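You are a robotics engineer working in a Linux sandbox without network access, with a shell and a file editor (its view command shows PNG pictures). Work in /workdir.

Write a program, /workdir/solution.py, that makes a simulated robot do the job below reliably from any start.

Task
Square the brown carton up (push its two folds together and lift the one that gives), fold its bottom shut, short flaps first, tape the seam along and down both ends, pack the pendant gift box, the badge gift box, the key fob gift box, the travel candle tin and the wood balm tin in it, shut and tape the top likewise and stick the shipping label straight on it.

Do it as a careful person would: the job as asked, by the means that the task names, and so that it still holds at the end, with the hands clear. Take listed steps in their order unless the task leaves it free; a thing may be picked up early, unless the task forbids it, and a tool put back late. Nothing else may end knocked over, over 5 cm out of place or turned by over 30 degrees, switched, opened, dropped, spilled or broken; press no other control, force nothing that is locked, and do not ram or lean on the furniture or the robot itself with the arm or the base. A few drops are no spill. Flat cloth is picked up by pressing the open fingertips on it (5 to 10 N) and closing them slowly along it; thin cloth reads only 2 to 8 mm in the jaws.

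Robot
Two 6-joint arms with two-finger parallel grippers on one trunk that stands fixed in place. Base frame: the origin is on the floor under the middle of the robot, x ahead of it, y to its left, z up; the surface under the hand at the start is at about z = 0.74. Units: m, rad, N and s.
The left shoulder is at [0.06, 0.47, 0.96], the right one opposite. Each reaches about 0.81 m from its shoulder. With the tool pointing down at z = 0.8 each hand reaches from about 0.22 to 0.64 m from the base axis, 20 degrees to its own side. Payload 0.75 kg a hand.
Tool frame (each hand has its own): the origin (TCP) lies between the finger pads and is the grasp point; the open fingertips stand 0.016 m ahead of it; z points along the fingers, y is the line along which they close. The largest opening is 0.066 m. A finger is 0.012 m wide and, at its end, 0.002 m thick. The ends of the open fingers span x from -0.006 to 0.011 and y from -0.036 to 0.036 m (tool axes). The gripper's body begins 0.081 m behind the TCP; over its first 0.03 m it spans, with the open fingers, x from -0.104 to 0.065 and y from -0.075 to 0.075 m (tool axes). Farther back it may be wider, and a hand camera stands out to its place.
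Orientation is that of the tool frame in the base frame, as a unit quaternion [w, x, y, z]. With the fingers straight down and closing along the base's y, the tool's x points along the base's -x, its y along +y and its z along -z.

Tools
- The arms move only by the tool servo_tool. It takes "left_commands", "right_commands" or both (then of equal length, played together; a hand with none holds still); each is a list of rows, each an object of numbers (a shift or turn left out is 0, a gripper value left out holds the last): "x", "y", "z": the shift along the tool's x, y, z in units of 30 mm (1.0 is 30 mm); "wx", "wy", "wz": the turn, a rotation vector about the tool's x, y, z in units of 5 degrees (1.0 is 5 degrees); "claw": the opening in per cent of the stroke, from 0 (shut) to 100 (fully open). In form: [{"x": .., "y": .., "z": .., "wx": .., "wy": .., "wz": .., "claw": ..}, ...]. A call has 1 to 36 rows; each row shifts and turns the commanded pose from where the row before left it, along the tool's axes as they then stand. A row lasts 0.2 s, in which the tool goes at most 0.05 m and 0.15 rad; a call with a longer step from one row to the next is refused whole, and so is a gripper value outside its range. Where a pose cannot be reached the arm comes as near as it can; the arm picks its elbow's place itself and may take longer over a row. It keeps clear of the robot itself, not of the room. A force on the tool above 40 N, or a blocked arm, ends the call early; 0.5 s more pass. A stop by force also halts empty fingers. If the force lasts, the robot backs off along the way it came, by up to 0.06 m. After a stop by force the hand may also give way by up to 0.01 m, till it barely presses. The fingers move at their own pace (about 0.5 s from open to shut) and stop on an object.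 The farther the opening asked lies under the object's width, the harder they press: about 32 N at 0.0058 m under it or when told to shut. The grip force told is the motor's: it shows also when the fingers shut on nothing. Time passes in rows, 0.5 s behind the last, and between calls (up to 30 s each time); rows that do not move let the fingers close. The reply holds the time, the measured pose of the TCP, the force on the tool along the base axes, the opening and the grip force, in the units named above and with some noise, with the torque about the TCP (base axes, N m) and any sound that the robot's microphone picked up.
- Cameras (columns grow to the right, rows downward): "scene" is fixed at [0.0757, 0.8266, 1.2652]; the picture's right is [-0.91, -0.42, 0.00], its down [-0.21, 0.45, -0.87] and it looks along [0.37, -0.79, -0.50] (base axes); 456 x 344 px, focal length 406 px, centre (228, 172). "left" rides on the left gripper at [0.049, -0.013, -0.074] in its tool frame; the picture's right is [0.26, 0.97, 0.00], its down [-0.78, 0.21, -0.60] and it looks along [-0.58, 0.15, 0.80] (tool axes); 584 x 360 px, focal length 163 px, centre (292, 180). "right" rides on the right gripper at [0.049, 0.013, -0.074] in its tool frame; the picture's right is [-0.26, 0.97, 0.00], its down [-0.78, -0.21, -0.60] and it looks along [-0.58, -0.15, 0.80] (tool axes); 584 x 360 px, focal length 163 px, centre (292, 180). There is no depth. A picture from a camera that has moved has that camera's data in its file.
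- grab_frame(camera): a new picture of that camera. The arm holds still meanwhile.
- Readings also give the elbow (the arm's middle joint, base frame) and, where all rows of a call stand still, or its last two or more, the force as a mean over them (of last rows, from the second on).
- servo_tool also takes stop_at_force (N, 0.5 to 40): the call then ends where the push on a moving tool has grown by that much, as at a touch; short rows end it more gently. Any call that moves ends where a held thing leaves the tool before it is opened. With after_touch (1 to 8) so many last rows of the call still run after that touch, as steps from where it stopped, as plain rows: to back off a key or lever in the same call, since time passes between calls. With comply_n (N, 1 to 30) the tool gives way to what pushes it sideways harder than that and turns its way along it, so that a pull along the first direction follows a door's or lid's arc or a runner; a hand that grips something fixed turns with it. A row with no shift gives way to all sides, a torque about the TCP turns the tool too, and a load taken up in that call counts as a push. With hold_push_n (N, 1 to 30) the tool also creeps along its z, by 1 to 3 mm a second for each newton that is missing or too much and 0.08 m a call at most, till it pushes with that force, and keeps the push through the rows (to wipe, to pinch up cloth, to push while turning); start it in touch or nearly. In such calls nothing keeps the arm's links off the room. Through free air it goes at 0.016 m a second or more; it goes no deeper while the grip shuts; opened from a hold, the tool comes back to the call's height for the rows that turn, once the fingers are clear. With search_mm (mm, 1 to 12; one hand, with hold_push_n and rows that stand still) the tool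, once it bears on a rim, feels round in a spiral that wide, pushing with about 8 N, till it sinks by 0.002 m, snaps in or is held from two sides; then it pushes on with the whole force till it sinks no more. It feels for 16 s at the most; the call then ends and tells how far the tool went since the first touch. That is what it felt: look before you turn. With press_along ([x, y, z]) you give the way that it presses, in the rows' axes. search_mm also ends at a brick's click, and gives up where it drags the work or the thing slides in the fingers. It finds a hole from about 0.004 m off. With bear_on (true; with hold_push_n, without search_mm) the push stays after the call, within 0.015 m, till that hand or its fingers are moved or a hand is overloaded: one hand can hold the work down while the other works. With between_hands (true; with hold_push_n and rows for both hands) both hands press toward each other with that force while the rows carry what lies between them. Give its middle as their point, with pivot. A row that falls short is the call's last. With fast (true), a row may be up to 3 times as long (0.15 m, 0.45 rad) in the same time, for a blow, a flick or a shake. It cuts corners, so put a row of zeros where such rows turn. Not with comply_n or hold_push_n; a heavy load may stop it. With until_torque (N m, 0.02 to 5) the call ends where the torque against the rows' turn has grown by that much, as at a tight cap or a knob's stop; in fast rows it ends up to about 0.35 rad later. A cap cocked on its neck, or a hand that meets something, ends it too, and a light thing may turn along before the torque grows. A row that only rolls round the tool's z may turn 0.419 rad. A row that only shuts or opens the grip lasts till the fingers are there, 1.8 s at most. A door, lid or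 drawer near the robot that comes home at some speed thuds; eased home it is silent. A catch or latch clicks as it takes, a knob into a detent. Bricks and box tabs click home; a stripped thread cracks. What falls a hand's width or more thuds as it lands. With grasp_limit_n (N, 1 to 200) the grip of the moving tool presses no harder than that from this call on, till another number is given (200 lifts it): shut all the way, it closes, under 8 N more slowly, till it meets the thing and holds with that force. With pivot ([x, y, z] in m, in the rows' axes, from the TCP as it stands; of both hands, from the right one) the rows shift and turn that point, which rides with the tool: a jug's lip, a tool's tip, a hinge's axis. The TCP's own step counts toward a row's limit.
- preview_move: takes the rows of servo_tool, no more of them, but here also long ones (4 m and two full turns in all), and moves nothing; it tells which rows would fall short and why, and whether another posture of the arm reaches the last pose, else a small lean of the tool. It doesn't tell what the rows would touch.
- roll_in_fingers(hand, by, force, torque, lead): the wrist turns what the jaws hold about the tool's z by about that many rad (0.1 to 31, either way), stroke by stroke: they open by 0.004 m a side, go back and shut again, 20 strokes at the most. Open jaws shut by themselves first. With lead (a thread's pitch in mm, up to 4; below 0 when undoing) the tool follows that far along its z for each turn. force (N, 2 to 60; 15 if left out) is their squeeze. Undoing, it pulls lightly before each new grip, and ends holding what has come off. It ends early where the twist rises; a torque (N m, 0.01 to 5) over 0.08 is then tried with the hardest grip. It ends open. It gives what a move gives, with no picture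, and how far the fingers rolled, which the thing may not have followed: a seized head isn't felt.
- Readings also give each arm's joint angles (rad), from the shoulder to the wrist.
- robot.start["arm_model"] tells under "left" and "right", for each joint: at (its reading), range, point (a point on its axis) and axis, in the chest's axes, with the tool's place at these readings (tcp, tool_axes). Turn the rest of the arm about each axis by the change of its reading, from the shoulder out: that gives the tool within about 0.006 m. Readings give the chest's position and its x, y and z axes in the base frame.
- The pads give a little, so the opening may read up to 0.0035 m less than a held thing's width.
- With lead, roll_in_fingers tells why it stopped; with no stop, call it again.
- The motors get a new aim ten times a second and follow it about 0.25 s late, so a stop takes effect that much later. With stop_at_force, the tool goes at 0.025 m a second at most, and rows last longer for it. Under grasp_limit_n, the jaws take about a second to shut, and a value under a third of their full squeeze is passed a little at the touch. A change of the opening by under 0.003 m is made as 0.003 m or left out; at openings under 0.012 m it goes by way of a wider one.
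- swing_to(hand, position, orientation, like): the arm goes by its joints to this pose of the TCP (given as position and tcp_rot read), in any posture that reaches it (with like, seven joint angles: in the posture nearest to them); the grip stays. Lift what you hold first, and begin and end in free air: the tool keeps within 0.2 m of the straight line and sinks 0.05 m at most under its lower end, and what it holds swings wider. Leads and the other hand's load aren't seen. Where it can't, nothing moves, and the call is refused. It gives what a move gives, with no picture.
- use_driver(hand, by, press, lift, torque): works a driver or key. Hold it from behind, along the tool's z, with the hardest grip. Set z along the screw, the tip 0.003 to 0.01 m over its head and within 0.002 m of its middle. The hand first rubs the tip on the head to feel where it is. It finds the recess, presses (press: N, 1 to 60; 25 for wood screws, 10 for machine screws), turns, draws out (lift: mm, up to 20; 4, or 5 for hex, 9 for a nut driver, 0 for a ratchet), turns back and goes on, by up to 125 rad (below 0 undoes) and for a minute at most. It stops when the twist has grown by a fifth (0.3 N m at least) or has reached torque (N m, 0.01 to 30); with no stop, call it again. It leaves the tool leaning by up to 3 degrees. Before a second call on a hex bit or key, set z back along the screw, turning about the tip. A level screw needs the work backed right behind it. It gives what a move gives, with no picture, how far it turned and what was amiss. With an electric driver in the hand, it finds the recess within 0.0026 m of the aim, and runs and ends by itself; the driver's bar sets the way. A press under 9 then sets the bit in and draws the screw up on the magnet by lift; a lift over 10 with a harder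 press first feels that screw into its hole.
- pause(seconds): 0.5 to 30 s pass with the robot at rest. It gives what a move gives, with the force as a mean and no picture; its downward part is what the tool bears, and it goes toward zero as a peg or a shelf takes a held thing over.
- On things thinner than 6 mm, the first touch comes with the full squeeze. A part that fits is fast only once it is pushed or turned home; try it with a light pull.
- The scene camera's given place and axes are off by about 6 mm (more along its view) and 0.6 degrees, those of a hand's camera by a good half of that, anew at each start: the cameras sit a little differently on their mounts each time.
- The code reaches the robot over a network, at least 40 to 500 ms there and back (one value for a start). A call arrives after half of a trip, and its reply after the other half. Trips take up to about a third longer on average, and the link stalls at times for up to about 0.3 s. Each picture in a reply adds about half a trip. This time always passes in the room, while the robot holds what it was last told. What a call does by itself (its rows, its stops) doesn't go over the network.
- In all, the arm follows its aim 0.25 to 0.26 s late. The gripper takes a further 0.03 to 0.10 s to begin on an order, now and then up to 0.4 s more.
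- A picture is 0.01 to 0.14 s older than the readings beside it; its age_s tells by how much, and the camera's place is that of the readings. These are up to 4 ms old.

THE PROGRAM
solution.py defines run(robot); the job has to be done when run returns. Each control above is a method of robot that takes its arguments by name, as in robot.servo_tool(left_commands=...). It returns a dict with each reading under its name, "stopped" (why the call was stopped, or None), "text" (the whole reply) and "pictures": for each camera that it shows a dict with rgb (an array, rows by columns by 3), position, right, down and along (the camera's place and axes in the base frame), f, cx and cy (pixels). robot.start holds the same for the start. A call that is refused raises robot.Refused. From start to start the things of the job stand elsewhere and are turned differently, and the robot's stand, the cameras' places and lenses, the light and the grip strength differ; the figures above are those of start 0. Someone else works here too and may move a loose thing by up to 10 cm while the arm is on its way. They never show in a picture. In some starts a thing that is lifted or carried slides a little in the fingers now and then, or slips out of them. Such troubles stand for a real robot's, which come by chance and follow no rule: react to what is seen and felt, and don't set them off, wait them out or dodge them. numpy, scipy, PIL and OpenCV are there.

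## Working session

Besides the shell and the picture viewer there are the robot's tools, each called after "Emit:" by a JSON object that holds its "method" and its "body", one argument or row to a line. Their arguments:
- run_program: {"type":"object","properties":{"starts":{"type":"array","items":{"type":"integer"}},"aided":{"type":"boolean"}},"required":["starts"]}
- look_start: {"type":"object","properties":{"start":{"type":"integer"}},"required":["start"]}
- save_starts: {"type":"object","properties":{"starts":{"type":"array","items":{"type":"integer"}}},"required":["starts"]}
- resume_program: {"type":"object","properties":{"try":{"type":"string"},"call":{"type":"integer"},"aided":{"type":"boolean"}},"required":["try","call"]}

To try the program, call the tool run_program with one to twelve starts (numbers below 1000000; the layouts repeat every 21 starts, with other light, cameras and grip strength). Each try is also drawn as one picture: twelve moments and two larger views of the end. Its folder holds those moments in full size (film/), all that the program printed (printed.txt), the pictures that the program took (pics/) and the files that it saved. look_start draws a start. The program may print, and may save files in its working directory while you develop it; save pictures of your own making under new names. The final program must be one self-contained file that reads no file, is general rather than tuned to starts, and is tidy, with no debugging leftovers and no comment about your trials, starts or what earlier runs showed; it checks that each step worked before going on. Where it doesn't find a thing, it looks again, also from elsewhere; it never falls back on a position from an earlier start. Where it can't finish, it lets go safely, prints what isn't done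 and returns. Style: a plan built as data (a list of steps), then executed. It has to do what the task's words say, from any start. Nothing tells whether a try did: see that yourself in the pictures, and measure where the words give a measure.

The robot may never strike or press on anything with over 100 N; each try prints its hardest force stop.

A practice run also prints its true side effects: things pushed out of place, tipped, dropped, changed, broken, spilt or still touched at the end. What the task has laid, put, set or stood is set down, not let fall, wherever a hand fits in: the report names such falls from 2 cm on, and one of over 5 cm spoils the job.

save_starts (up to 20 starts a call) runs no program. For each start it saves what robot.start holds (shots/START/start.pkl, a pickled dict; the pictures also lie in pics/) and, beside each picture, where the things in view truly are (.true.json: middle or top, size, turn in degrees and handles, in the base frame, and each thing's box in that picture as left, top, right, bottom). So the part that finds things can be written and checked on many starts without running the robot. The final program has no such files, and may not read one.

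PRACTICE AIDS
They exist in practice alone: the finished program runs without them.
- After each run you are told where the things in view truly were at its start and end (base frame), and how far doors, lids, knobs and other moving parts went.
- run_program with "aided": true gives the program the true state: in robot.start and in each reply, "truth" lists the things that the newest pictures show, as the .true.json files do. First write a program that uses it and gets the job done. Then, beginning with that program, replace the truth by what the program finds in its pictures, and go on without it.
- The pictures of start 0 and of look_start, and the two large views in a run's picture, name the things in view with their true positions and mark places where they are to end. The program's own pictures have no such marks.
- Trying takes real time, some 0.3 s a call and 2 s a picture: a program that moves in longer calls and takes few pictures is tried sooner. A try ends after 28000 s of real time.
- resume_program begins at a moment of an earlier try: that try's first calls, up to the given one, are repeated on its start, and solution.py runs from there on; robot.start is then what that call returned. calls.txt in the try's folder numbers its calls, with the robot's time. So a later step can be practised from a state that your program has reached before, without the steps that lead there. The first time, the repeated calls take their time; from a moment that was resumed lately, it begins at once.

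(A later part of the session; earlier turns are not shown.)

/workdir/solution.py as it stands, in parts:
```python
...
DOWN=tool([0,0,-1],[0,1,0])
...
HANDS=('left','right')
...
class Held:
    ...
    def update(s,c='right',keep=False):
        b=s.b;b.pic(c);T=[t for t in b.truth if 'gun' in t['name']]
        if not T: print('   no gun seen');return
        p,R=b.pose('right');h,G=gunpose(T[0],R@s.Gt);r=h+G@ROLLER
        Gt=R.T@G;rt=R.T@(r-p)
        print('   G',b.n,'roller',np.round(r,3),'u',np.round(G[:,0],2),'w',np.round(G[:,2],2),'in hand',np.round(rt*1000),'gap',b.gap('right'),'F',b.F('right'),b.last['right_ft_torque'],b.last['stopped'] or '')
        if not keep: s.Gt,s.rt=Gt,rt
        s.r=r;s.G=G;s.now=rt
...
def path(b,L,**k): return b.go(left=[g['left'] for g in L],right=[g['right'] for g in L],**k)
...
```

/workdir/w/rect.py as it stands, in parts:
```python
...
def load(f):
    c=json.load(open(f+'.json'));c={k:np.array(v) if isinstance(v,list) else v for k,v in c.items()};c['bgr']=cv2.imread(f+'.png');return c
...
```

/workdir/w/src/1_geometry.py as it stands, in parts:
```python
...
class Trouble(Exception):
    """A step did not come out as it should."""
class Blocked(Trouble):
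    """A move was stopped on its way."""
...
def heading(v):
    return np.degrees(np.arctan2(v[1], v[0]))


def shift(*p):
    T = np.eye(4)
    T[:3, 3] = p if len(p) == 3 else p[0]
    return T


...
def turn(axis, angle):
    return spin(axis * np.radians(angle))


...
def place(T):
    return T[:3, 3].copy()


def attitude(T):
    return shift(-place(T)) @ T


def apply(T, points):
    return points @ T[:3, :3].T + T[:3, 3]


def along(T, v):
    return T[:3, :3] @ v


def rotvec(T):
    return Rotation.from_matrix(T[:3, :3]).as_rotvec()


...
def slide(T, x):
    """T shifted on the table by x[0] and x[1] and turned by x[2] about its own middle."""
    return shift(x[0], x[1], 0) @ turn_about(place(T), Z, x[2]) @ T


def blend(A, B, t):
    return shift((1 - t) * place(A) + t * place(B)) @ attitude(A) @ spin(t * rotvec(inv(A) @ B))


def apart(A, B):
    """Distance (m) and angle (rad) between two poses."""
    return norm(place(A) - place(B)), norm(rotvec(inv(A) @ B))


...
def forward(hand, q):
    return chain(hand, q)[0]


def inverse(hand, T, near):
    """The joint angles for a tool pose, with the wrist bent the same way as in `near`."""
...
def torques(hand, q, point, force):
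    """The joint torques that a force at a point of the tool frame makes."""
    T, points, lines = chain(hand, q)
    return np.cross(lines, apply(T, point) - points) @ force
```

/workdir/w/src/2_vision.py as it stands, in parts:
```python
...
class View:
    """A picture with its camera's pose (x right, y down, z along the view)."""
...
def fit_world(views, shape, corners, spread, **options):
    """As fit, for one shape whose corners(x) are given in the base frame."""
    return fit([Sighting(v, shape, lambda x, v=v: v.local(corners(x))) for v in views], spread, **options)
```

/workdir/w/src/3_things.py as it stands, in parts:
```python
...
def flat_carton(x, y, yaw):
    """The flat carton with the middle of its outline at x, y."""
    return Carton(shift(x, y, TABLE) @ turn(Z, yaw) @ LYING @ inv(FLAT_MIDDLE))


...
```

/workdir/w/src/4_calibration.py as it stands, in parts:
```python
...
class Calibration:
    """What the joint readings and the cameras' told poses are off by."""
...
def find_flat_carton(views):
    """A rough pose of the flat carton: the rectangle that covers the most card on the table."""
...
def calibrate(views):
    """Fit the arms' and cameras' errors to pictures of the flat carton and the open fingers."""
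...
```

```bash
cd /workdir; ls runs/026_start14 runs/028_start14; for r in 025 026 028 034 036 040 041; do f=$(ls runs/${r}_start14/*.py 2>/dev/null | head -1); echo "== $r $f"; [ -n "$f" ] && sed -n '/^def run/,$p' $f; done; cat runs/026_start14/printed.txt | cut -c1-200 | head -40
```

```text
runs/026_start14:
calls.txt
film
film.png
log.pkl
pics
printed.txt
solution.py

runs/028_start14:
calls.txt
film
film.png
log.pkl
pics
printed.txt
solution.py
== 025 runs/025_start14/solution.py
def run(robot):
    b=Bot(robot);c=dict(b.cmd)
    out=[]
    def cyc(tag):
        P=[(c['right'][0]+A(0,-.15*(np.cos(rad(t))-.5),.15*(np.sin(rad(t))-.866)),c['right'][1]) for t in range(60,14,-5)]
        show(b,('scene',),());b.go(right=P,quiet=True);show(b,('scene',),());print(tag)
        b.go(right=P[::-1],quiet=True)
    robot.pause(seconds=30);cyc('30 s')
    cyc('again')
    by(b,left=[0,.02,.15],right=[0,-.12,0],step=.02,quiet=True)
    for x in(.34,.30):
        for y in(.12,-.05):
            for R in(toolx([.7,0,-.7],-Z),toolx([.7,0,-.7],Z),toolx([.5,-.5,-.7],-Z)): probe(b,'left',tip(A(x+.1,y,.86),R),tip(A(x,y,.745),R))
== 026 runs/026_start14/solution.py
def run(robot):
    b=Bot(robot);show(b,('scene',),())
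    tl=lambda: pt(b,'left');tr=lambda: pt(b,'right',-.033)
    l0,r0=tl(),tr();print(l0,r0)
    x=.425;zl=l0[2];th0=61
    w=lambda th,s: A(0,-s*np.cos(rad(th)),s*np.sin(rad(th)))
    off=r0-(l0+A(0,-.22,0)+w(th0,.145));print(off)
    def st(th,sh,s,tL,tR,dz=0,sq=.006):
        a=l0+A(0,-sh,0)
        return tip(a+w(th,s)+A(0,-sq,dz),RL(tL)),tip(a+A(0,-.22+sq,0)+w(th,.145)+off,RR(tR),y=-.033)
    def to(*S):
        P=[st(*s) for s in S]
        b.go(left=[p[0] for p in P],right=[p[1] for p in P],step=.008,ang=.05,quiet=True)
        print(S[-1],'L',np.round(tl(),3),b.F('left'),'R',np.round(tr(),3),b.F('right'),'d %.3f'%np.linalg.norm(tl()-tr()),b.last['stopped']);show(b,('scene',),())
    to((64,.05,0,32,22,-.004),(68,.1,0,36,25,-.004))
    to((76,.1,0,44,30,-.004),(86,.1,0,46,35,-.004))
    to((88,.1,.02,55,40),(92,.1,.05,70,45))
    to((100,.1,.055,75,50),(108,.1,.06,80,55))
    to((116,.1,.065,85,60),(124,.1,.07,90,60))
    to((110,.1,.07,85,60,0,0),(95,.1,.07,80,60,0,-.005),(80,.1,.07,80,60,0,-.03))
== 028 runs/028_start14/solution.py
def run(robot):
    b=Bot(robot);c,M=cpose(b);M=Rz(deg(np.arctan2(M[1,2],M[0,2])))@M0
    by(b,left=[0,.03,.08],right=[0,-.04,.03],step=.02,quiet=True)
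    k=dict(w=.018,up=-.012)
    b.go(**ends(c+Z*.07,M,-.04,**k),claw={'left':100,'right':100},quiet=True)
    G=ends(c,M,-.015,**k);b.go(**G,quiet=True);st(b)
    b.go(**ends(c,M,.012,**k),step=.008,quiet=True);st(b);cpose(b)
    c1=A(.42,0,.91)
    b.go(**ends(c*A(1,1,0)+Z*.90,M,.012,**k),step=.015,quiet=True);st(b);cpose(b)
    path(b,[ends(c1,Ry(p)@M0,.012,**k) for p in range(0,91,6)],quiet=True);st(b);c,M=cpose(b)
    if c[2]<.88: return
    M=Ry(90)@M0;c=A(.42,0,.868-(c[2]-.91)-.008)
    b.go(**ends(c,M,.012,**k),step=.008,quiet=True);st(b);cpose(b)
    b.go(**ends(c,M,-.03,**k),step=.008,quiet=True);st(b);c,M=cpose(b)
    S=lambda *a: shorts(c,M,*a)
    b.go(**ends(c+Z*.1,M,-.04,tilt=-20,**k),quiet=True)
    b.go(**S(-20,.06,60),claw={'left':0,'right':0},quiet=True);st(b)
    path(b,[S(a,.055,60-a*.35) for a in range(-10,91,10)],quiet=True,step=.01);st(b);cpose(b)
    path(b,[S(a,.05,28-(a-90)*.25) for a in range(90,141,10)],quiet=True,step=.01);st(b);cpose(b)
    path(b,[S(a,.05,25) for a in range(130,40,-10)],quiet=True,step=.01);st(b);cpose(b)
== 034 runs/034_start14/solution.py
def run(robot):
    b=Bot(robot);c,M=cpose(b)
    C=lambda *a,**k: crease(c,M,*a,**k);cl=lambda v:{'left':v,'right':v}
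    b.go(**C(.016,.04),claw=cl(85),quiet=True)
    b.go(**C(.016,-.048),quiet=True,step=.01)
    b.go(**C(.008,-.046,t=5),claw=cl(40),quiet=True)
    b.go(**C(.004,-.046,t=1),claw=cl(10),quiet=True);st(b);print(b.gap('left'),b.last['left_grip_force']);c,M=cpose(b)
    g=dict(b.cmd);mid=(g['left'][0]+g['right'][0])/2
    c1=A(.41,-.055,.866);yaw=35;P=[]
    for t in np.linspace(0,1,9)[1:]:
        T=Rz(yaw*t);m=mid+(c1-c)*t+Z*.014*np.sin(np.pi*t)**.5;P.append({h:(m+T@(g[h][0]-mid),T@g[h][1]) for h in HANDS})
    path(b,P,quiet=True,step=.015);st(b)
    c,M=cpose(b);M=upside(yaw)
    b.go(**crease(c,M,.016,-.03,t=10),claw=cl(85),quiet=True)
    b.go(**crease(c,M,.016,.04,t=15),quiet=True,step=.015);st(b);c,M=cpose(b)
    b.go(**crease(c,M,-.03,.11,t=25),claw=cl(0),quiet=True)
    yaw=deg(np.arctan2(-M[0,0],M[1,0]))
    S=lambda *a,**k: longs(c,yaw,*a,**k)
    b.go(**S(-15,.115),quiet=True);G=S(-25,.062);b.go(**G,quiet=True);fix(b,**G,n=1);st(b)
    D={h:b.cmd[h][0]-G[h][0] for h in HANDS};S2=lambda *a:{h:(g[0]+D[h]*A(0,0,1),g[1]) for h,g in S(*a).items()}
    path(b,[S2(a,.06) for a in range(-10,41,10)],quiet=True,step=.01);st(b);cpose(b)
    path(b,[S2(a,.055) for a in range(50,101,10)],quiet=True,step=.01);st(b);cpose(b)
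    path(b,[S2(a,.065) for a in range(90,20,-10)],quiet=True,step=.01);st(b);cpose(b)
    by(b,left=[-.05,.12,.05],right=[0,-.15,.08],step=.03,quiet=True)
    H=pickgun(b);b.pic('scene')
== 036 runs/036_start14/solution.py
def run(robot):
    b=Bot(robot);c,M=cpose(b);yaw=35
    c,M=foldlongs(b,c,yaw);yaw=deg(np.arctan2(-M[0,0],M[1,0]))
    b.go(left=holdpose(c,yaw,.07,.075),right=(b.cmd['right'][0]+A(0,-.15,.06),b.cmd['right'][1]),claw={'left':85},quiet=True)
    fix(b,left=holdpose(c,yaw,.07,.07));D=b.cmd['left'][0]-holdpose(c,yaw,.07,.07)[0]
    for z in(.02,0,-.008,-.016):
        g=holdpose(c,yaw,.07,z);b.go(left=(g[0]+D*A(1,1,0),g[1]),step=.008,quiet=True);print(z,b.F('left'),tipat(b,'left')[2]);cpose(b)
    H=pickgun(b);b.pic('scene')
== 040 runs/040_start14/solution.py
def run(robot):
    b=Bot(robot);h=Held(b,GT)
    c,M=cpose(b,('scene','left'))
    S=Seam(b,h,c,M);yaw=34
    g=sidehold(c,yaw,.02,.06,.06,85,48)
    b.go(left=(b.cmd['left'][0]+A(.03,.06,.03),None),quiet=True,claw={'left':0})
    jmove(b,left=g);b.pic('left')
    b.go(left=sidehold(c,yaw,.02,.06,-.018,85,48),quiet=True,step=.01);st(b);b.pic('left')
    S.go((.04,.0,22));S.where();cpose(b,('scene','left'))
    S.go((.11,.0,32));S.where(True);cpose(b,('scene','left'))
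    S.go((.135,.005,38));S.where(True);b.pic('left')
    S.go((.15,.005,40),(.14,-.02,42));S.where(True);b.pic('left')
    S.go((.115,-.03,42));S.where(True);b.pic('left')
    S.go((.112,-.055,42));S.where(True);cpose(b,('scene','left'))
    for t in(34,28,22,16):
        S.go((.112,-.055,t));S.where(True)
    cpose(b,('scene','left'))
== 041 runs/041_start14/solution.py
def run(robot):
    b=Bot(robot);h=Held(b,GT)
    c,M=cpose(b,('scene','left'))
    S=Seam(b,h,c,M);yaw=34
    by(b,right=[0,0,.13],quiet=True,step=.02)
    b.go(right=S.pose(-.17,.05,8),quiet=True,step=.02,ang=.08);S.where();b.pic('scene')
    by(b,left=[0,0.03,.08],quiet=True,step=.02);b.grip('left',100,quiet=True)
    d=S.d
    for a,z,t in((.22,-.02,45),(.17,.0,30)):
        jmove(b,left=tip(S.o+d*a+Z*(z+.06),toolx(-(d*np.sin(rad(t))+Z*np.cos(rad(t))),d)))
        b.go(left=tip(S.o+d*a+Z*z,toolx(-(d*np.sin(rad(t))+Z*np.cos(rad(t))),d)),quiet=True);b.pic('left')
    jseq(b,'right',A(.25,-.1,1.9,.7,-.35,-.8));b.pic('scene')
   >> 1 C [0.426, 0.119, 0.75] yaw -88.0 tilt 4; lewa 60.6; bawa 119.4; riwa 60.6; leto -0; lebo -0; babo -0; ribo -0; bato -0
[0.42975419 0.23413941 0.7475467 ] [ 0.42917397 -0.05747986  0.89554578]
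[-0.00058021 -0.00132187  0.02117922]
(68, 0.1, 0, 36, 25, -0.004) L [0.43  0.127 0.75 ] [-5.2  6.9  4.9] R [ 0.426 -0.13   0.894] [ 7.4  4.1 -0.6] d 0.295 None
   >> 3 C [0.425, 0.012, 0.743] yaw -89.0 tilt 1; lewa 77.8; bawa 102.2; leto -0; riwa 77.8; lebo -0; babo 0; bato 0; ribo -0
(86, 0.1, 0, 46, 35, -0.004) L [0.431 0.12  0.752] [2.  0.6 1.2] R [ 0.426 -0.093  0.909] [-4.3 -5.8 -0.4] d 0.264 None
   >> 5 C [0.426, 0.001, 0.749] yaw -89.0 tilt 4; lewa 93.1; leto -0; bawa 86.9; lebo -0; riwa 93.1; babo 0; bato 0; ribo -0
(92, 0.1, 0.05, 70, 45) L [0.428 0.121 0.805] [1.5 1.3 0.4] R [ 0.426 -0.071  0.911] [3.9 2.2 1. ] d 0.219 None
   >> 7 C [0.435, -0.009, 0.766] yaw -86.0 tilt 7; lewa 110.7; leto -0; lebo -0; bawa 69.3; riwa 110.7; bato 0; rito -0; babo 0
(108, 0.1, 0.06, 80, 55) L [0.427 0.136 0.812] [0.8 0.4 0. ] R [ 0.428 -0.034  0.91 ] [-0.9 -2.4  1.9] d 0.196 None
   >> 9 C [0.435, 0.0, 0.776] yaw -86.0 tilt 11; lewa 123; leto -0; lebo -0; bawa 57; riwa 123; bato 0; rito -0; babo 0
(124, 0.1, 0.07, 90, 60) L [0.417 0.144 0.822] [-6.6  0.4 15.5] R [ 0.444 -0.013  0.89 ] [ -5.1 -13.7   4.4] d 0.174 None
   >> 11 C [0.435, 0.008, 0.776] yaw -80.0 tilt 10; lewa 135; leto -0; lebo -0; bawa 45; riwa 135; bato 0; rito -0; babo 0
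(80, 0.1, 0.07, 80, 60, 0, -0.03) L [0.423 0.14  0.814] [ 6.  -2.2 -5.1] R [ 0.425 -0.131  0.904] [ 7.5  2.4 -3. ] d 0.286 None
   >> 13 C [0.413, 0.009, 0.742] yaw -92.0 tilt 0; lewa 85.8; leto -0; lebo -0; riwa 85.8; bawa 94.2; rito -0; bato 0; ribo -0
```

```bash
cd /workdir; python3 - <<'E'
import json,glob
for s in (0,1,2,3,4):
    T={}
    for f in glob.glob(f'shots/{s}/pics/*.true.json'):
        d=json.load(open(f));d=d if isinstance(d,list) else d.get('things',d)
        for t in d: T[t['name']]=t
    print(s,'; '.join(f"{n.split()[0] if 'label' not in n else n} {t['centre'][:2]} {t['yaw']:.0f}" for n,t in sorted(T.items()) if 'yaw' in t and 'centre' in t))
    if s==4:
        for n,t in T.items():
            if 'gun' in n or 'goal' in n or 'goal' in t or 'label' in n: print(t)
E
head -12 runs/028_start14/calls.txt; tail -3 runs/028_start14/calls.txt; cat start0/pics/000_scene.json | head -50 | tr -d '\n ' | cut -c1-600
```

```text
0 badge [0.337, 0.39] -115; brown [0.369, 0.123] -97; key [0.374, 0.298] -90; label feeder [0.584, 0.39] -76; pendant [0.305, 0.301] -88; shipping label [0.559, 0.384] -76; travel [0.453, 0.42] -74; wood [0.322, -0.409] -76
1 badge [0.294, 0.399] -114; brown [0.396, 0.104] -77; key [0.428, 0.289] -84; label feeder [0.542, 0.386] -98; pendant [0.313, 0.293] -87; shipping label [0.516, 0.389] -98; travel [0.387, 0.386] -90; wood [0.414, -0.441] -93
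2 badge [0.441, 0.414] -115; brown [0.48, 0.103] -115; key [0.484, 0.3] -106; pendant [0.355, 0.309] -100; shipping label [0.675, 0.254] -87; travel [0.577, 0.385] -77; wood [0.595, -0.412] -123
3 badge [0.292, 0.403] -103; brown [0.391, 0.121] -74; key [0.441, 0.336] -98; label feeder [0.577, 0.353] -60; pendant [0.346, 0.309] -72; shipping label [0.555, 0.34] -60; travel [0.418, 0.423] -100; wood [0.551, -0.4] -93
4 badge [0.315, 0.39] -96; brown [0.425, 0.105] -90; key [0.395, 0.3] -93; label feeder [0.566, 0.34] -90; pendant [0.31, 0.295] -86; shipping label [0.54, 0.34] -90; travel [0.405, 0.4] -90; wood [0.435, -0.39] -90
{'name': 'shipping label', 'centre': [0.54, 0.34, 0.815], 'size': [0.076, 0.114, 0.0], 'yaw': -90.0, 'tilt': 0, 'foot_top_z': [0.814, 0.816], 'box': [240, 154, 285, 205]}
{'name': 'label feeder', 'centre': [0.566, 0.34, 0.777], 'size': [0.12, 0.118, 0.075], 'yaw': -90.0, 'tilt': 0, 'foot_top_z': [0.74, 0.815], 'box': [230, 152, 291, 214]}
1 2.1 s servo_tool
2 3.9 s servo_tool
3 6.4 s servo_tool
4 8.2 s servo_tool
5 9.4 s servo_tool
6 10.5 s servo_tool
7 11.6 s servo_tool
8 12.8 s servo_tool
9 14.7 s servo_tool
10 18.1 s servo_tool
11 18.5 s grab_frame
12 21.5 s servo_tool
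46 82.9 s grab_frame
47 86.0 s servo_tool
48 86.5 s grab_frame
{"position":[0.0757,0.8266,1.2652],"right":[-0.9061,-0.4231,0.0],"down":[-0.2105,0.4509,-0.8674],"along":[0.367,-0.7859,-0.4976],"f":406.4,"cx":228.0,"cy":172.0,"age_s":0.122}
```

```bash
cd /workdir/w/src; cat > 5_motion.py <<'E'

# ---------------------------------------------------------------- motion

STIFFNESS = vec(75, 250, 220, 75, 150, 13)            # N m / rad
FRICTION = vec(1.8, 13.0, 8.0, 4.0, 4.0, 3.8) / 1000  # rad that a joint trails its command
SAG = np.zeros(6)
TIP = vec(0.003, 0, 0.016)
FINGER = 0.033


@dataclass
class Goal:
    """A true pose of the tool, and the force that it is to push with at a point of the tool."""
    pose: np.ndarray
    push: np.ndarray = field(default_factory=lambda: np.zeros(3))
    at: np.ndarray = field(default_factory=TIP.copy)

    def moved(self, T):
        return replace(self, pose=T @ self.pose, push=along(T, self.push))

    def toward(self, other, t):
        pose = blend(self.pose @ shift(other.at), other.pose @ shift(other.at), t) @ shift(-other.at)
        return Goal(pose, (1 - t) * self.push + t * other.push, other.at)


def tip(point, way, push=0 * Z, at=TIP):
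    """The goal that brings the fingertips (or the tool's point `at`) to a point."""
    return Goal(shift(point) @ attitude(way) @ shift(-at), np.array(push, float), at)


class Arm:
    """Turns true joint angles into commands that allow for offsets, friction, sag and loads."""

    def __init__(self, hand, read):
        self.hand = hand
        self.offset = np.zeros(6)
        self.weight, self.weight_at = 0, np.zeros(3)
        self.anchor(read, forward(hand, read))
        self.adrift = True

    def anchor(self, read, sent):
        self.q = self.strained = read + self.offset
        self.goal = Goal(forward(self.hand, self.q))
        self.sent = sent
        self.slack, self.trim = np.zeros(6), np.zeros(6)

    def solve(self, pose, near=None):
        q = inverse(self.hand, pose, self.q if near is None else near)
        read = q - self.offset
        if apart(forward(self.hand, q), pose)[0] > 0.004 or (read < JOINT_LOW).any() or (read > JOINT_HIGH).any():
            raise Trouble(f"the {self.hand} arm cannot reach {place(pose).round(2)}")
        return q

    def command(self, q, goal):
        load = torques(self.hand, q, goal.at, goal.push) + torques(self.hand, q, self.weight_at, Z * self.weight)
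        strained = q + self.trim + load / STIFFNESS
        self.slack = np.clip(self.slack + (strained - self.strained) / 0.0015, -1, 1)
        self.q, self.goal, self.strained = q, goal, strained
        lift = SAG * torques(self.hand, q, -Z * 0.12, Z)
        return forward(self.hand, strained - self.offset + self.slack * FRICTION + lift)

    def row(self, pose):
        step, self.sent = inv(self.sent) @ pose, pose
        values = np.r_[place(step) / 0.03, np.degrees(rotvec(step)) / 5]
        return dict(zip(("x", "y", "z", "wx", "wy", "wz"), values.tolist()))


class Rig:
    """The robot's arms, cameras and microphone."""

    def __init__(self, robot):
        self.robot, self.reading, self.sounds = robot, robot.start, []
        self.calibration = Calibration()
        self.arms = {hand: Arm(hand, self.read(hand)) for hand in HANDS}
        self.whites = {name: View(picture).white for name, picture in robot.start["pictures"].items()}

    def call(self, tool, **arguments):
        reply = getattr(self.robot, tool)(**arguments)
        self.sounds += [line for line in reply["text"].splitlines() if line.startswith("heard")]
        if "left_position" in reply:
            self.reading = reply
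        return reply

    def read(self, hand):
        return np.delete(self.reading[hand + "_joint angles"], 2)

    def joints(self, hand):
        return self.read(hand) + self.arms[hand].offset

    def tool(self, hand):
        return forward(hand, self.joints(hand))

    def goal(self, hand):
        return self.arms[hand].goal

    def gap(self, hand):
        return self.reading[hand + "_finger_gap"]

    def adopt(self, calibration):
        self.calibration = calibration
        for hand, arm in self.arms.items():
            change, arm.offset = calibration.offset[hand] - arm.offset, calibration.offset[hand]
            arm.q, arm.strained = arm.q + change, arm.strained + change
            arm.goal = Goal(forward(hand, arm.q))

    def look(self, camera):
        view = View(self.call("grab_frame", camera=camera)["pictures"][camera], self.whites[camera])
        view.camera = camera
        if camera in HANDS:
            view.joints = self.read(camera)
            view.in_tool = inv(forward(camera, view.joints)) @ view.told
        view.pose = self.calibration.pose(view)
        return view

    def play(self, tracks, claw=None, **options):
        """Play, for each hand, a list of (joint angles, goal); the lists are equally long."""
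        poses = {hand: [self.arms[hand].command(*step) for step in track] for hand, track in tracks.items()}
        rows = {hand: [] for hand in tracks}
        for step in zip(*poses.values()):
            ends = {hand: (self.arms[hand].sent, pose) for hand, pose in zip(poses, step)}
            parts = int(max(max(np.divide(apart(*pair), (0.045, 0.14))) for pair in ends.values())) + 1
            for hand, pair in ends.items():
                rows[hand] += [self.arms[hand].row(blend(*pair, (k + 1) / parts)) for k in range(parts)]
        for hand in rows:
            opening = claw.get(hand) if isinstance(claw, dict) else claw
            if opening is not None:
                rows[hand][0]["claw"] = float(opening)
        for first in range(0, max(map(len, rows.values())), 36):
            commands = {hand + "_commands": rows[hand][first:first + 36] for hand in rows}
            why = self.call("servo_tool", **commands, **options)["stopped"]
            if why:
                for hand in rows:
                    self.arms[hand].anchor(self.read(hand), forward(hand, self.read(hand)))
                    self.arms[hand].adrift = True
                raise Blocked(why)

    def move(self, *stages, step=0.02, swivel=0.08, **options):
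        """Go in straight lines through stages, each of them a goal for one hand or both."""
        tracks = {hand: [(self.arms[hand].q, self.goal(hand))] for hand in stages[0]}
        for stage in stages:
            n = int(max(max(np.divide(apart(tracks[h][-1][1].pose, stage[h].pose), (step, swivel))) for h in tracks)) + 1
            for hand, track in tracks.items():
                q, start = track[-1]
                for k in range(n):
                    goal = start.toward(stage[hand], (k + 1) / n)
                    track.append((self.arms[hand].solve(goal.pose, q), goal))
        self.play({hand: track[1:] for hand, track in tracks.items()}, **options)

    def travel(self, *stages, step=0.035, swivel=0.12, **options):
        """Go through free air by the joints; a stage gives each hand a goal or joint angles."""
        tracks = {hand: [self.arms[hand].q] for hand in stages[0]}
        for stage in stages:
            ends, n = {}, 1
            for hand, track in tracks.items():
                end = stage[hand]
                ends[hand] = self.arms[hand].solve(end.pose, track[-1]) if isinstance(end, Goal) else np.array(end)
                poses = [forward(hand, q) for q in np.linspace(track[-1], ends[hand], 11)]
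                n = max(n, 1 + int(10 * max(max(np.divide(apart(*p), (step, swivel))) for p in zip(poses, poses[1:]))))
            for hand, track in tracks.items():
                track += list(np.linspace(track[-1], ends[hand], n + 1)[1:])
        for hand in tracks:
            self.arms[hand].trim = np.zeros(6)
        self.play({h: [(q, Goal(forward(h, q))) for q in track[1:]] for h, track in tracks.items()}, **options)

    def swing(self, hand, q):
        """A joint move by the robot itself: it can flip the wrist, and it sets the command anew."""
        arm = self.arms[hand]
        sent = forward(hand, q - arm.offset)
        why = self.call("swing_to", hand=hand, position=place(sent).tolist(),
                        orientation=np.roll(Rotation.from_matrix(sent[:3, :3]).as_quat(), 1).tolist(),
                        like=np.insert(q - arm.offset, 2, 0).tolist())["stopped"]
        arm.anchor(self.read(hand), forward(hand, self.read(hand)) if why else sent)
        arm.adrift = bool(why)
        if why:
            raise Blocked(why)

    def hold(self, *hands, **options):
        self.play({hand: [(self.arms[hand].q, self.goal(hand))] for hand in hands}, **options)

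    def grip(self, hand, opening, limit=200):
        self.hold(hand, claw=opening, grasp_limit_n=limit)

    def miss(self, hand):
        """How far the point that the goal is about lies from where it should."""
        goal = self.goal(hand)
        return apply(self.tool(hand), goal.at) - apply(goal.pose, goal.at)

    def settle(self, *hands, within=0.0012):
        """Take out what friction has left, in free air."""
        for _ in range(3):
            astray = [hand for hand in hands if norm(self.miss(hand)) > within]
            if not astray:
                return
            for hand in astray:
                self.arms[hand].trim += 0.7 * (self.arms[hand].q - self.joints(hand))
            self.hold(*astray)

    def nudge(self, step=0.02, claw=None, **shifts):
        """Shift hands from their goals, and end their push."""
        self.move({h: Goal(shift(d) @ self.goal(h).pose) for h, d in shifts.items()}, step=step, claw=claw)

E
cat > 6_setup.py <<'E'

# ---------------------------------------------------------------- setting the carton up

REST = (0.18, -0.26, 2.05, 0.0, 1.35, 0.18)
SURVEY = [(0.64, 0.0, 2.15, 0.9, 0.55, -0.2), (0.99, 0.45, 1.38, -0.3, 1.1, -2.0), (0.4, 0.5, 1.44, 0.75, 1.45, -0.4),
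          (0.46, 0.6, 1.3, 0.84, 1.16, 1.65), (1.15, 0.5, 1.26, -0.37, 1.12, 1.2), (0.9, 0.45, 1.45, 0.05, 0.6, 1.2)]
FLAT_PLACE = (0.425, 0.03, 0)


class Job:
    """What is known about the work so far."""

    def __init__(self, robot):
        self.rig = Rig(robot)
        self.carton = None


def both(goal_of):
    return {hand: goal_of(SIDE[hand]) for hand in HANDS}


def leaning(side, tilt):
    """The tool pointing down, with its wrist leant out to this side."""
    return turn(X, -side * tilt) @ DOWN


def survey(job):
    rig = job.rig
    for hand in reversed(HANDS):
        rig.swing(hand, vec(*REST))
    for attempt in range(3):
        views = [rig.look("scene")]
        for hand in HANDS:
            for q in SURVEY:
                rig.travel({hand: q}, claw=100)
                views.append(rig.look(hand))
            rig.travel({hand: REST})
        try:
            calibration, job.carton = calibrate(views)
            return rig.adopt(calibration)
        except Trouble:
            if attempt == 2:
                raise


def refind_flat(job):
    rig = job.rig
    views = [rig.look(camera) for camera in HANDS + ("scene",)]
    for carton in (job.carton, find_flat_carton(views)):
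        corners = apply(inv(carton.pose), carton.corners())
        result = fit_world(views, CARTON, lambda x: apply(slide(carton.pose, x), corners), (0.03, 0.03, 8))
        if result.share > 0.75 and result.hits > 100:
            job.carton = replace(carton, pose=slide(carton.pose, result.x))
            return
    raise Trouble("the flat carton is lost from sight")


def straighten(job):
    """Drag the flat carton under two fingertips to the middle of the free room."""
    rig, wanted = job.rig, flat_carton(*FLAT_PLACE).pose

    def fingers(pose, height, force=0):
        on_table = pose @ FLAT_MIDDLE @ inv(LYING)
        return both(lambda s: tip(vec(0, s * 0.11, height), leaning(s, 20), -Z * force).moved(on_table))

    for _ in range(4):
        rig.travel(both(lambda s: tip(vec(0.38, 0.03 + s * 0.15, 0.93), leaning(s, 20))), claw=0)
        refind_flat(job)
        pose = job.carton.pose
        distance, angle = apart(pose, wanted)
        if distance < 0.012 and angle < 0.05:
            return
        rig.move(fingers(pose, 0.03))
        rig.move(fingers(pose, 0.009), fingers(pose, 0.009, 5), step=0.008)
        rig.move(*[fingers(blend(pose, wanted, t), 0.009, 5) for t in np.linspace(0.2, 1, 5)], step=0.01, swivel=0.04)
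        rig.move(fingers(wanted, 0.009), fingers(wanted, 0.05), step=0.015)
        job.carton = replace(job.carton, pose=wanted)
    raise Trouble("the flat carton does not follow the fingers")

E
cat > 9_plan.py <<'E'

# ---------------------------------------------------------------- the plan

PLAN = [
    ("look round and calibrate the arms", survey, ()),
    ("lay the flat carton straight", straighten, ()),
]


def run(robot):
    job = Job(robot)
    for number, (name, action, arguments) in enumerate(PLAN):
        try:
            action(job, *arguments)
        except (Trouble, robot.Refused) as why:
            print(f"Stopped at '{name}': {why}")
            print("Not done:", "; ".join(step[0] for step in PLAN[number:]))
            return
    print("The carton is packed, taped and labelled.")
E
cd /workdir; cat > w/dev.py <<'E'

# ======== development tail
import pickle, base64, zlib, traceback
np.set_printoptions(suppress=True,linewidth=200,precision=1)
class Spy:
    def __init__(s,r,n=0): s.r=r;s.n=n;s.start=r.start;s.Refused=r.Refused;s.T={};s.seen=[];s.log=[]
    def __getattr__(s,k):
        def f(**a):
            s.n+=1
            o=getattr(s.r,k)(**a)
            for l in o['text'].splitlines():
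                if l.startswith('heard') and HEAR: print('    #',s.n,l)
                elif 'short' in l or 'meet' in l: print('    #',s.n,'TEXT',l[:200])
            if o.get('stopped'): print('    #',s.n,'STOP',o['stopped'])
            if o.get('truth'): s.seen=o['truth'];s.T.update({t['name']:dict(t,n=s.n) for t in o['truth']})
            return o
        return f
HEAR=True
_play=Rig.play
def play(self,tracks,claw=None,**o):
    _play(self,tracks,claw,**o)
    for h in tracks:
        a=self.arms[h];self.robot.log.append(dict(n=self.robot.n,h=h,q=a.q,got=self.joints(h),slack=a.slack,trim=a.trim.copy(),push=a.goal.push,w=a.weight,F=self.reading[h+'_wrist_force'],sent=inverse(h,a.sent,a.q)+a.offset))
Rig.play=play
_look=Rig.look
def look(self,c):
    v=_look(self,c);v.n=self.robot.n;VIEWS.append(dict(n=v.n,camera=c,pose=v.pose,white=v.white,focal=v.focal,centre=v.centre,truth=self.robot.seen,tool={h:self.tool(h) for h in HANDS},gap={h:self.gap(h) for h in HANDS},rgb=v.rgb));return v
Rig.look=look;VIEWS=[]
PARTS={'':(0,-.076,0),'back wall':(0,.076,0),'left wall':(.11,0,0),'right wall':(-.11,0,0)}
for e,s_ in(('bottom',-1),('top',1)): PARTS.update({f'front {e} flap':(0,-.076,s_*.051),f'back {e} flap':(0,.076,s_*.051),f'left {e} flap':(.11,0,s_*.047),f'right {e} flap':(-.11,0,s_*.047)})
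def st(job,tag=''):
    r=job.rig;print('  ',r.robot.n,tag,*[f"{h[0]} miss {r.miss(h)*1e3} F {np.array(r.reading[h+'_wrist_force'])} g{r.gap(h)*1e3:.0f}" for h in HANDS])
def truth(job,*cams,tag=''):
    r=job.rig;n0=r.robot.n
    for c in cams: r.look(c)
    T={k:t for k,t in r.robot.T.items() if t['n']>(n0 if cams else n0-4)};o=[];P=[];Q=[];wall=None
    for n,t in T.items():
        k=n[13:]
        if n.startswith('brown carton') and k in PARTS:
            P.append(PARTS[k]);Q.append(t['pivot'] if 'flap' in k else t['centre'])
            if 'flap' in k and abs(t['now'])>1.5: o.append(''.join(w[0] for w in k.split()[:2])+' %.0f'%t['now'])
            if 'wall' in k: wall=t['now'] if 'back' not in k else 180-t['now']
    s=''
    if wall is not None and wall>80 and wall<100 and len(P)>2:
        P,Q=np.array(P),np.array(Q);M=np.eye(4);M[:3,:3]=Rotation.align_vectors(Q-Q.mean(0),P-P.mean(0))[0].as_matrix();M[:3,3]=Q.mean(0)-M[:3,:3]@P.mean(0);job.true=M
        s=f'c {place(M)*1e3} yaw {heading(M[:3,0])-90:.1f}'
        if job.carton: s+=f' est-true {(place(job.carton.pose)-place(M))*1e3} {np.degrees(rotvec(job.carton.pose@inv(M)))}'
    elif 'brown carton' in T:
        t=T['brown carton'];s=f"front {t['centre']} yaw {t['yaw']+90} tilt {t['tilt']}"
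        if job.carton: s+=f" est {apply(job.carton.pose,vec(0,-.076,0))*1e3} {heading(job.carton.pose[:3,0])-90:.1f} {job.carton.squared:.0f}"
    print('   >>',r.robot.n,tag,s,'wall',wall,*o)
def checkpoint(job,name):
    r=job.rig;spy=r.robot;r.robot=None;rd=r.reading;r.reading={k:v for k,v in rd.items() if k.startswith(HANDS)}
    d={k:v for k,v in vars(job).items()}
    pickle.dump((spy.n,pack(d)),open(f'state_{name}.pkl','wb'));r.robot=spy
def pack(o):
    if isinstance(o,dict): return {k:pack(v) for k,v in o.items()}
    if isinstance(o,(list,tuple)): return type(o)(pack(v) for v in o)
    if type(o).__name__ in globals() and hasattr(o,'__dict__') and not isinstance(o,type): return {'__c':type(o).__name__,**pack(vars(o))}
    return o
def unpack(o):
    if isinstance(o,dict):
        d={k:unpack(v) for k,v in o.items() if k!='__c'}
        if '__c' not in o: return d
        x=object.__new__(globals()[o['__c']]);vars(x).update(d);return x
    if isinstance(o,(list,tuple)): return type(o)(unpack(v) for v in o)
    return o
def run(robot):
    if STATE:
        n,d=pickle.loads(zlib.decompress(base64.b64decode(STATE)));job=object.__new__(Job);vars(job).update(FRESH());vars(job).update(unpack(d));job.rig.robot=Spy(robot,n)
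    else: job=Job(Spy(robot))
    try:
        for number,(name,action,arguments) in list(enumerate(PLAN))[FIRST:LAST+1]:
            action(job,*arguments);print(f'[{number}] {name}: done, call {job.rig.robot.n}, t {job.rig.reading.get("clock")}');checkpoint(job,number+1)
            if AFTER: truth(job)
        if 'extra' in globals(): extra(job)
    except Exception as e: print('FAILED at call',job.rig.robot.n,type(e).__name__,e,[f'{f.name}:{f.lineno}' for f in traceback.extract_tb(e.__traceback__)[1:]]);truth(job,'scene')
    pickle.dump(job.rig.robot.log,open('log.pkl','wb'));pickle.dump(VIEWS,open('views.pkl','wb'))
def FRESH(): return {}
AFTER=True
E
cat > w/mk.py <<'E'
"""mk.py LAST [run state first] < extra"""
import sys,glob,zlib,base64,pickle,os
src=''.join(open(f).read() for f in sorted(glob.glob('/workdir/w/src/*.py')))
if sys.argv[1]=='final': open('/workdir/solution.py','w').write(src);sys.exit()
last=int(sys.argv[1]);state='';first=0
if len(sys.argv)>2:
    d=glob.glob(f'/workdir/runs/{sys.argv[2]}*')[0];b=open(f'{d}/state_{sys.argv[3]}.pkl','rb').read();state=base64.b64encode(zlib.compress(b)).decode()
    first=int(sys.argv[4] if len(sys.argv)>4 else sys.argv[3]) if (len(sys.argv)>4 or sys.argv[3].isdigit()) else 99;print('resume',os.path.basename(d),'call',pickle.loads(b)[0])
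extra='' if sys.stdin.isatty() else sys.stdin.read()
s=src+open('/workdir/w/dev.py').read()+f'STATE={state!r};FIRST={first};LAST={last}\n'+extra
compile(s,'s','exec');open('/workdir/solution.py','w').write(s)
E
python3 w/mk.py 1 </dev/null; python3 -c "import solution"
```

```text
(no output)
```

Emit:
{"method": "run_program", "body": {
  "starts": [2,3,14],
  "aided": true
}}

```text
start 2: the program ran to its end; ended at 76 s after 41 calls; force stops 0; side effects: none; picture: runs/049_start2/film.png
truly, at the start (base frame, m): brown carton middle [0.48, 0.103, 0.742], turned -115.0 degrees; pendant gift box middle [0.355, 0.309, 0.753], turned -100.0 degrees; brown carton inside top [0.44, 0.122, 0.818], turned -115.0 degrees; badge gift box middle [0.441, 0.414, 0.756], turned -115.0 degrees; key fob gift box middle [0.484, 0.3, 0.751], turned -106.0 degrees; travel candle tin middle [0.577, 0.385, 0.759], turned -77.0 degrees; wood balm tin middle [0.595, -0.412, 0.752], turned -123.0 degrees; shipping label middle [0.675, 0.254, 0.815], turned -87.0 degrees; brown carton back bottom flap middle [0.336, 0.005, 0.751], turned to 0.0 degrees (shut 90.0, open 0.0); brown carton back wall middle [0.416, -0.033, 0.751], turned to 178.0 degrees (shut 90.0, open 0.0); brown carton back top flap middle [0.496, -0.071, 0.751], turned to 0.0 degrees (shut 90.0, open 0.0); brown carton front bottom flap middle [0.4, 0.141, 0.742], turned to 0.0 degrees (shut 90.0, open 0.0); brown carton left bottom flap middle [0.419, 0.171, 0.748], turned to 0.0 degrees (shut 90.0, open 0.0); brown carton left wall middle [0.496, 0.135, 0.748], turned to 2.0 degrees (shut 90.0, open 0.0); brown carton front top flap middle [0.561, 0.065, 0.742], turned to 0.0 degrees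 (shut 90.0, open 0.0); brown carton left top flap middle [0.572, 0.098, 0.748], turned to 0.0 degrees (shut 90.0, open 0.0)
truly, at the end (base frame, m): brown carton middle [0.434, 0.107, 0.742], turned -92.0 degrees; pendant gift box middle [0.355, 0.309, 0.753], turned -100.0 degrees; brown carton inside top [0.39, 0.109, 0.818], turned -92.0 degrees; badge gift box middle [0.441, 0.414, 0.756], turned -115.0 degrees; key fob gift box middle [0.484, 0.3, 0.751], turned -106.0 degrees; travel candle tin middle [0.577, 0.385, 0.759], turned -77.0 degrees; wood balm tin middle [0.595, -0.412, 0.752], turned -123.0 degrees; shipping label middle [0.675, 0.254, 0.815], turned -87.0 degrees; brown carton left bottom flap middle [0.351, 0.146, 0.748], turned to 0.0 degrees (shut 90.0, open 0.0); brown carton left wall middle [0.436, 0.143, 0.748], turned to 2.0 degrees (shut 90.0, open 0.0); brown carton back wall middle [0.428, -0.042, 0.751], turned to 178.0 degrees (shut 90.0, open 0.0); brown carton back bottom flap middle [0.339, -0.039, 0.751], turned to 0.0 degrees (shut 90.0, open 0.0); brown carton front bottom flap middle [0.345, 0.111, 0.742], turned to 0.1 degrees (shut 90.0, open 0.0); brown carton left top flap middle [0.52, 0.139, 0.748], turned to 0.0 degrees (shut 90.0, open 0.0); brown carton back top flap middle [0.516, -0.046, 0.751], turned to 0.0 degrees (shut 90.0, open 0.0); brown carton front top flap middle [0.523, 0.104, 0.742], turned to 0.0 degrees (shut 90.0, open 0.0)
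truly, parts that move: brown carton back bottom flap turns from 90 (shut) to 0 (open) degrees: 0 at the start, 0 to 0 on the way, 0 at the end; brown carton back wall turns from 90 (shut) to 0 (open) degrees: 178 at the start, 178 to 178 on the way, 178 at the end; brown carton back top flap turns from 90 (shut) to 0 (open) degrees: 0 at the start, 0 to 0 on the way, 0 at the end; brown carton front bottom flap turns from 90 (shut) to 0 (open) degrees: 0 at the start, 0 to 0.1 on the way, 0.1 at the end; brown carton left bottom flap turns from 90 (shut) to 0 (open) degrees: 0 at the start, 0 to 0 on the way, 0 at the end; brown carton left wall turns from 90 (shut) to 0 (open) degrees: 2 at the start, 2 to 2 on the way, 2 at the end; brown carton front top flap turns from 90 (shut) to 0 (open) degrees: 0 at the start, 0 to 0 on the way, 0 at the end; brown carton left top flap turns from 90 (shut) to 0 (open) degrees: 0 at the start, 0 to 0 on the way, 0 at the end
[0] look round and calibrate the arms: done, call 29, t 60.9
   >> 29  front [0.48, 0.103, 0.742] yaw -25.0 tilt 0 est [481.1 104.8 742. ] -25.6 2 wall 2.0
[1] lay the flat carton straight: done, call 41, t 75.9
   >> 41  front [0.434, 0.107, 0.742] yaw -2.0 tilt 0 est [434.6 109.8 742. ] -2.6 2 wall 2.0

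start 3: the program ran to its end; ended at 79 s after 37 calls; force stops 1, the hardest at 40 N; side effects: order carton left is still touched; picture: runs/049_start3/film.png
truly, at the start (base frame, m): brown carton middle [0.391, 0.121, 0.742], turned -74.0 degrees; pendant gift box middle [0.346, 0.309, 0.753], turned -72.0 degrees; brown carton inside top [0.349, 0.109, 0.818], turned -74.0 degrees; badge gift box middle [0.292, 0.403, 0.756], turned -103.0 degrees; key fob gift box middle [0.441, 0.336, 0.751], turned -98.0 degrees; travel candle tin middle [0.418, 0.423, 0.759], turned -100.0 degrees; wood balm tin middle [0.551, -0.4, 0.752], turned -93.0 degrees; shipping label middle [0.555, 0.34, 0.815], turned -60.0 degrees; brown carton back bottom flap middle [0.348, -0.047, 0.751], turned to 0.0 degrees (shut 90.0, open 0.0); brown carton front bottom flap middle [0.306, 0.097, 0.742], turned to 0.0 degrees (shut 90.0, open 0.0); brown carton left bottom flap middle [0.3, 0.131, 0.748], turned to 0.0 degrees (shut 90.0, open 0.0); brown carton back wall middle [0.433, -0.023, 0.751], turned to 178.0 degrees (shut 90.0, open 0.0); label feeder middle [0.577, 0.353, 0.777], turned -60.0 degrees; brown carton left wall middle [0.382, 0.155, 0.748], turned to 2.0 degrees (shut 90.0, open 0.0); brown carton left top flap middle [0.463, 0.179, 0.748], turned to 0.0 degrees (shut 90.0, open 0.0); brown carton front top flap middle [0.477, 0.146, 0.742], turned to 0.0 degrees (shut 90.0, open 0.0)
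truly, at the end (base frame, m): brown carton middle [0.396, 0.12, 0.742], turned -74.0 degrees; pendant gift box middle [0.346, 0.309, 0.753], turned -72.0 degrees; brown carton inside top [0.353, 0.107, 0.818], turned -74.0 degrees; badge gift box middle [0.292, 0.403, 0.756], turned -103.0 degrees; key fob gift box middle [0.441, 0.336, 0.751], turned -98.0 degrees; travel candle tin middle [0.418, 0.423, 0.759], turned -100.0 degrees; wood balm tin middle [0.551, -0.4, 0.752], turned -93.0 degrees; shipping label middle [0.555, 0.34, 0.815], turned -60.0 degrees; brown carton left wall middle [0.386, 0.154, 0.748], turned to 2.0 degrees (shut 90.0, open 0.0); brown carton back wall middle [0.437, -0.024, 0.751], turned to 178.0 degrees (shut 90.0, open 0.0); brown carton left bottom flap middle [0.304, 0.13, 0.748], turned to 0.0 degrees (shut 90.0, open 0.0); brown carton left top flap middle [0.468, 0.177, 0.748], turned to 0.0 degrees (shut 90.0, open 0.0); brown carton back bottom flap middle [0.352, -0.049, 0.751], turned to 0.0 degrees (shut 90.0, open 0.0); brown carton front bottom flap middle [0.31, 0.095, 0.742], turned to 0.1 degrees (shut 90.0, open 0.0); brown carton back top flap middle [0.522, 0.0, 0.751], turned to 0.0 degrees (shut 90.0, open 0.0); brown carton front top flap middle [0.481, 0.144, 0.742], turned to 0.0 degrees (shut 90.0, open 0.0)
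truly, parts that move: brown carton back bottom flap turns from 90 (shut) to 0 (open) degrees: 0 at the start, 0 to 0 on the way, 0 at the end; brown carton front bottom flap turns from 90 (shut) to 0 (open) degrees: 0 at the start, 0 to 0.1 on the way, 0.1 at the end; brown carton left bottom flap turns from 90 (shut) to 0 (open) degrees: 0 at the start, 0 to 0 on the way, 0 at the end; brown carton back wall turns from 90 (shut) to 0 (open) degrees: 178 at the start, 178 to 178 on the way, 178 at the end; brown carton left wall turns from 90 (shut) to 0 (open) degrees: 2 at the start, 2 to 2 on the way, 2 at the end; brown carton left top flap turns from 90 (shut) to 0 (open) degrees: 0 at the start, 0 to 0 on the way, 0 at the end; brown carton front top flap turns from 90 (shut) to 0 (open) degrees: 0 at the start, 0 to 0 on the way, 0 at the end; brown carton back top flap turns from 90 (shut) to 0 (open) degrees: 0 at the start, 0 to 0 on the way, 0 at the end
[0] look round and calibrate the arms: done, call 29, t 67.8
   >> 29  front [0.391, 0.121, 0.742] yaw 16.0 tilt 0 est [391.9 119.2 742. ] 15.9 2 wall 2.0
    # 36 STOP stopped in row 3 (left hand): the force on the tool passed its limit at 40 N (the readings are from after the stop); the commanded pose is now the measured one
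FAILED at call 36 Blocked stopped in row 3 (left hand): the force on the tool passed its limit at 40 N (the readings are from after the stop); the commanded pose is now the measured one ['straighten:758', 'move:629', 'play:802', 'play:617']
   >> 37  front [0.396, 0.12, 0.742] yaw 16.0 tilt 0 est [391.7 119.6 742. ] 16.0 2 wall 2.0

start 14: the program ran to its end; ended at 79 s after 33 calls; force stops 0; side effects: none; picture: runs/049_start14/film.png
truly, at the start (base frame, m): brown carton middle [0.425, 0.105, 0.742], turned -90.0 degrees; pendant gift box middle [0.31, 0.295, 0.753], turned -86.0 degrees; brown carton inside top [0.38, 0.105, 0.818], turned -90.0 degrees; badge gift box middle [0.315, 0.39, 0.756], turned -96.0 degrees; key fob gift box middle [0.395, 0.3, 0.751], turned -93.0 degrees; travel candle tin middle [0.405, 0.4, 0.759], turned -90.0 degrees; wood balm tin middle [0.435, -0.39, 0.752], turned -90.0 degrees; shipping label middle [0.54, 0.34, 0.815], turned -90.0 degrees; brown carton back bottom flap middle [0.336, -0.045, 0.751], turned to 0.0 degrees (shut 90.0, open 0.0); brown carton right bottom flap middle [0.34, -0.08, 0.744], turned to -0.0 degrees (shut 90.0, open 0.0); brown carton front bottom flap middle [0.336, 0.105, 0.742], turned to 0.0 degrees (shut 90.0, open 0.0); brown carton back wall middle [0.425, -0.045, 0.751], turned to 178.0 degrees (shut 90.0, open 0.0); brown carton left bottom flap middle [0.34, 0.14, 0.748], turned to 0.0 degrees (shut 90.0, open 0.0); brown carton left wall middle [0.425, 0.14, 0.748], turned to 2.0 degrees (shut 90.0, open 0.0); brown carton back top flap middle [0.514, -0.045, 0.751], turned to 0.0 degrees (shut 90.0, open 0.0); label feeder middle [0.566, 0.34, 0.777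], turned -90.0 degrees
truly, at the end (base frame, m): pendant gift box middle [0.31, 0.295, 0.753], turned -86.0 degrees; brown carton inside top [0.38, 0.105, 0.818], turned -90.0 degrees; badge gift box middle [0.315, 0.39, 0.756], turned -96.0 degrees; key fob gift box middle [0.395, 0.3, 0.751], turned -93.0 degrees; travel candle tin middle [0.405, 0.4, 0.759], turned -90.0 degrees; wood balm tin middle [0.435, -0.39, 0.752], turned -90.0 degrees; shipping label middle [0.54, 0.34, 0.815], turned -90.0 degrees; brown carton left wall middle [0.425, 0.14, 0.748], turned to 2.0 degrees (shut 90.0, open 0.0); brown carton left bottom flap middle [0.34, 0.14, 0.748], turned to 0.0 degrees (shut 90.0, open 0.0); brown carton right bottom flap middle [0.34, -0.08, 0.744], turned to -0.0 degrees (shut 90.0, open 0.0); brown carton back bottom flap middle [0.336, -0.045, 0.751], turned to 0.0 degrees (shut 90.0, open 0.0); brown carton back wall middle [0.425, -0.045, 0.751], turned to 178.0 degrees (shut 90.0, open 0.0); brown carton front bottom flap middle [0.336, 0.105, 0.742], turned to 0.0 degrees (shut 90.0, open 0.0); brown carton left top flap middle [0.51, 0.14, 0.748], turned to 0.0 degrees (shut 90.0, open 0.0); red tape gun middle [0.449, -0.283, 0.769], turned 5.0 degrees; brown carton back top flap middle [0.514, -0.045, 0.751], turned to 0.0 degrees (shut 90.0, open 0.0)
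truly, parts that move: brown carton back bottom flap turns from 90 (shut) to 0 (open) degrees: 0 at the start, 0 to 0 on the way, 0 at the end; brown carton right bottom flap turns from 90 (shut) to 0 (open) degrees: -0 at the start, -0 to -0 on the way, -0 at the end; brown carton front bottom flap turns from 90 (shut) to 0 (open) degrees: 0 at the start, 0 to 0 on the way, 0 at the end; brown carton back wall turns from 90 (shut) to 0 (open) degrees: 178 at the start, 178 to 178 on the way, 178 at the end; brown carton left bottom flap turns from 90 (shut) to 0 (open) degrees: 0 at the start, 0 to 0 on the way, 0 at the end; brown carton left wall turns from 90 (shut) to 0 (open) degrees: 2 at the start, 2 to 2 on the way, 2 at the end; brown carton back top flap turns from 90 (shut) to 0 (open) degrees: 0 at the start, 0 to 0 on the way, 0 at the end; brown carton left top flap turns from 90 (shut) to 0 (open) degrees: 0 at the start, 0 to 0 on the way, 0 at the end
[0] look round and calibrate the arms: done, call 29, t 72.2
   >> 29   wall 2.0
[1] lay the flat carton straight: done, call 33, t 76.3
   >> 33   wall 2.0
```

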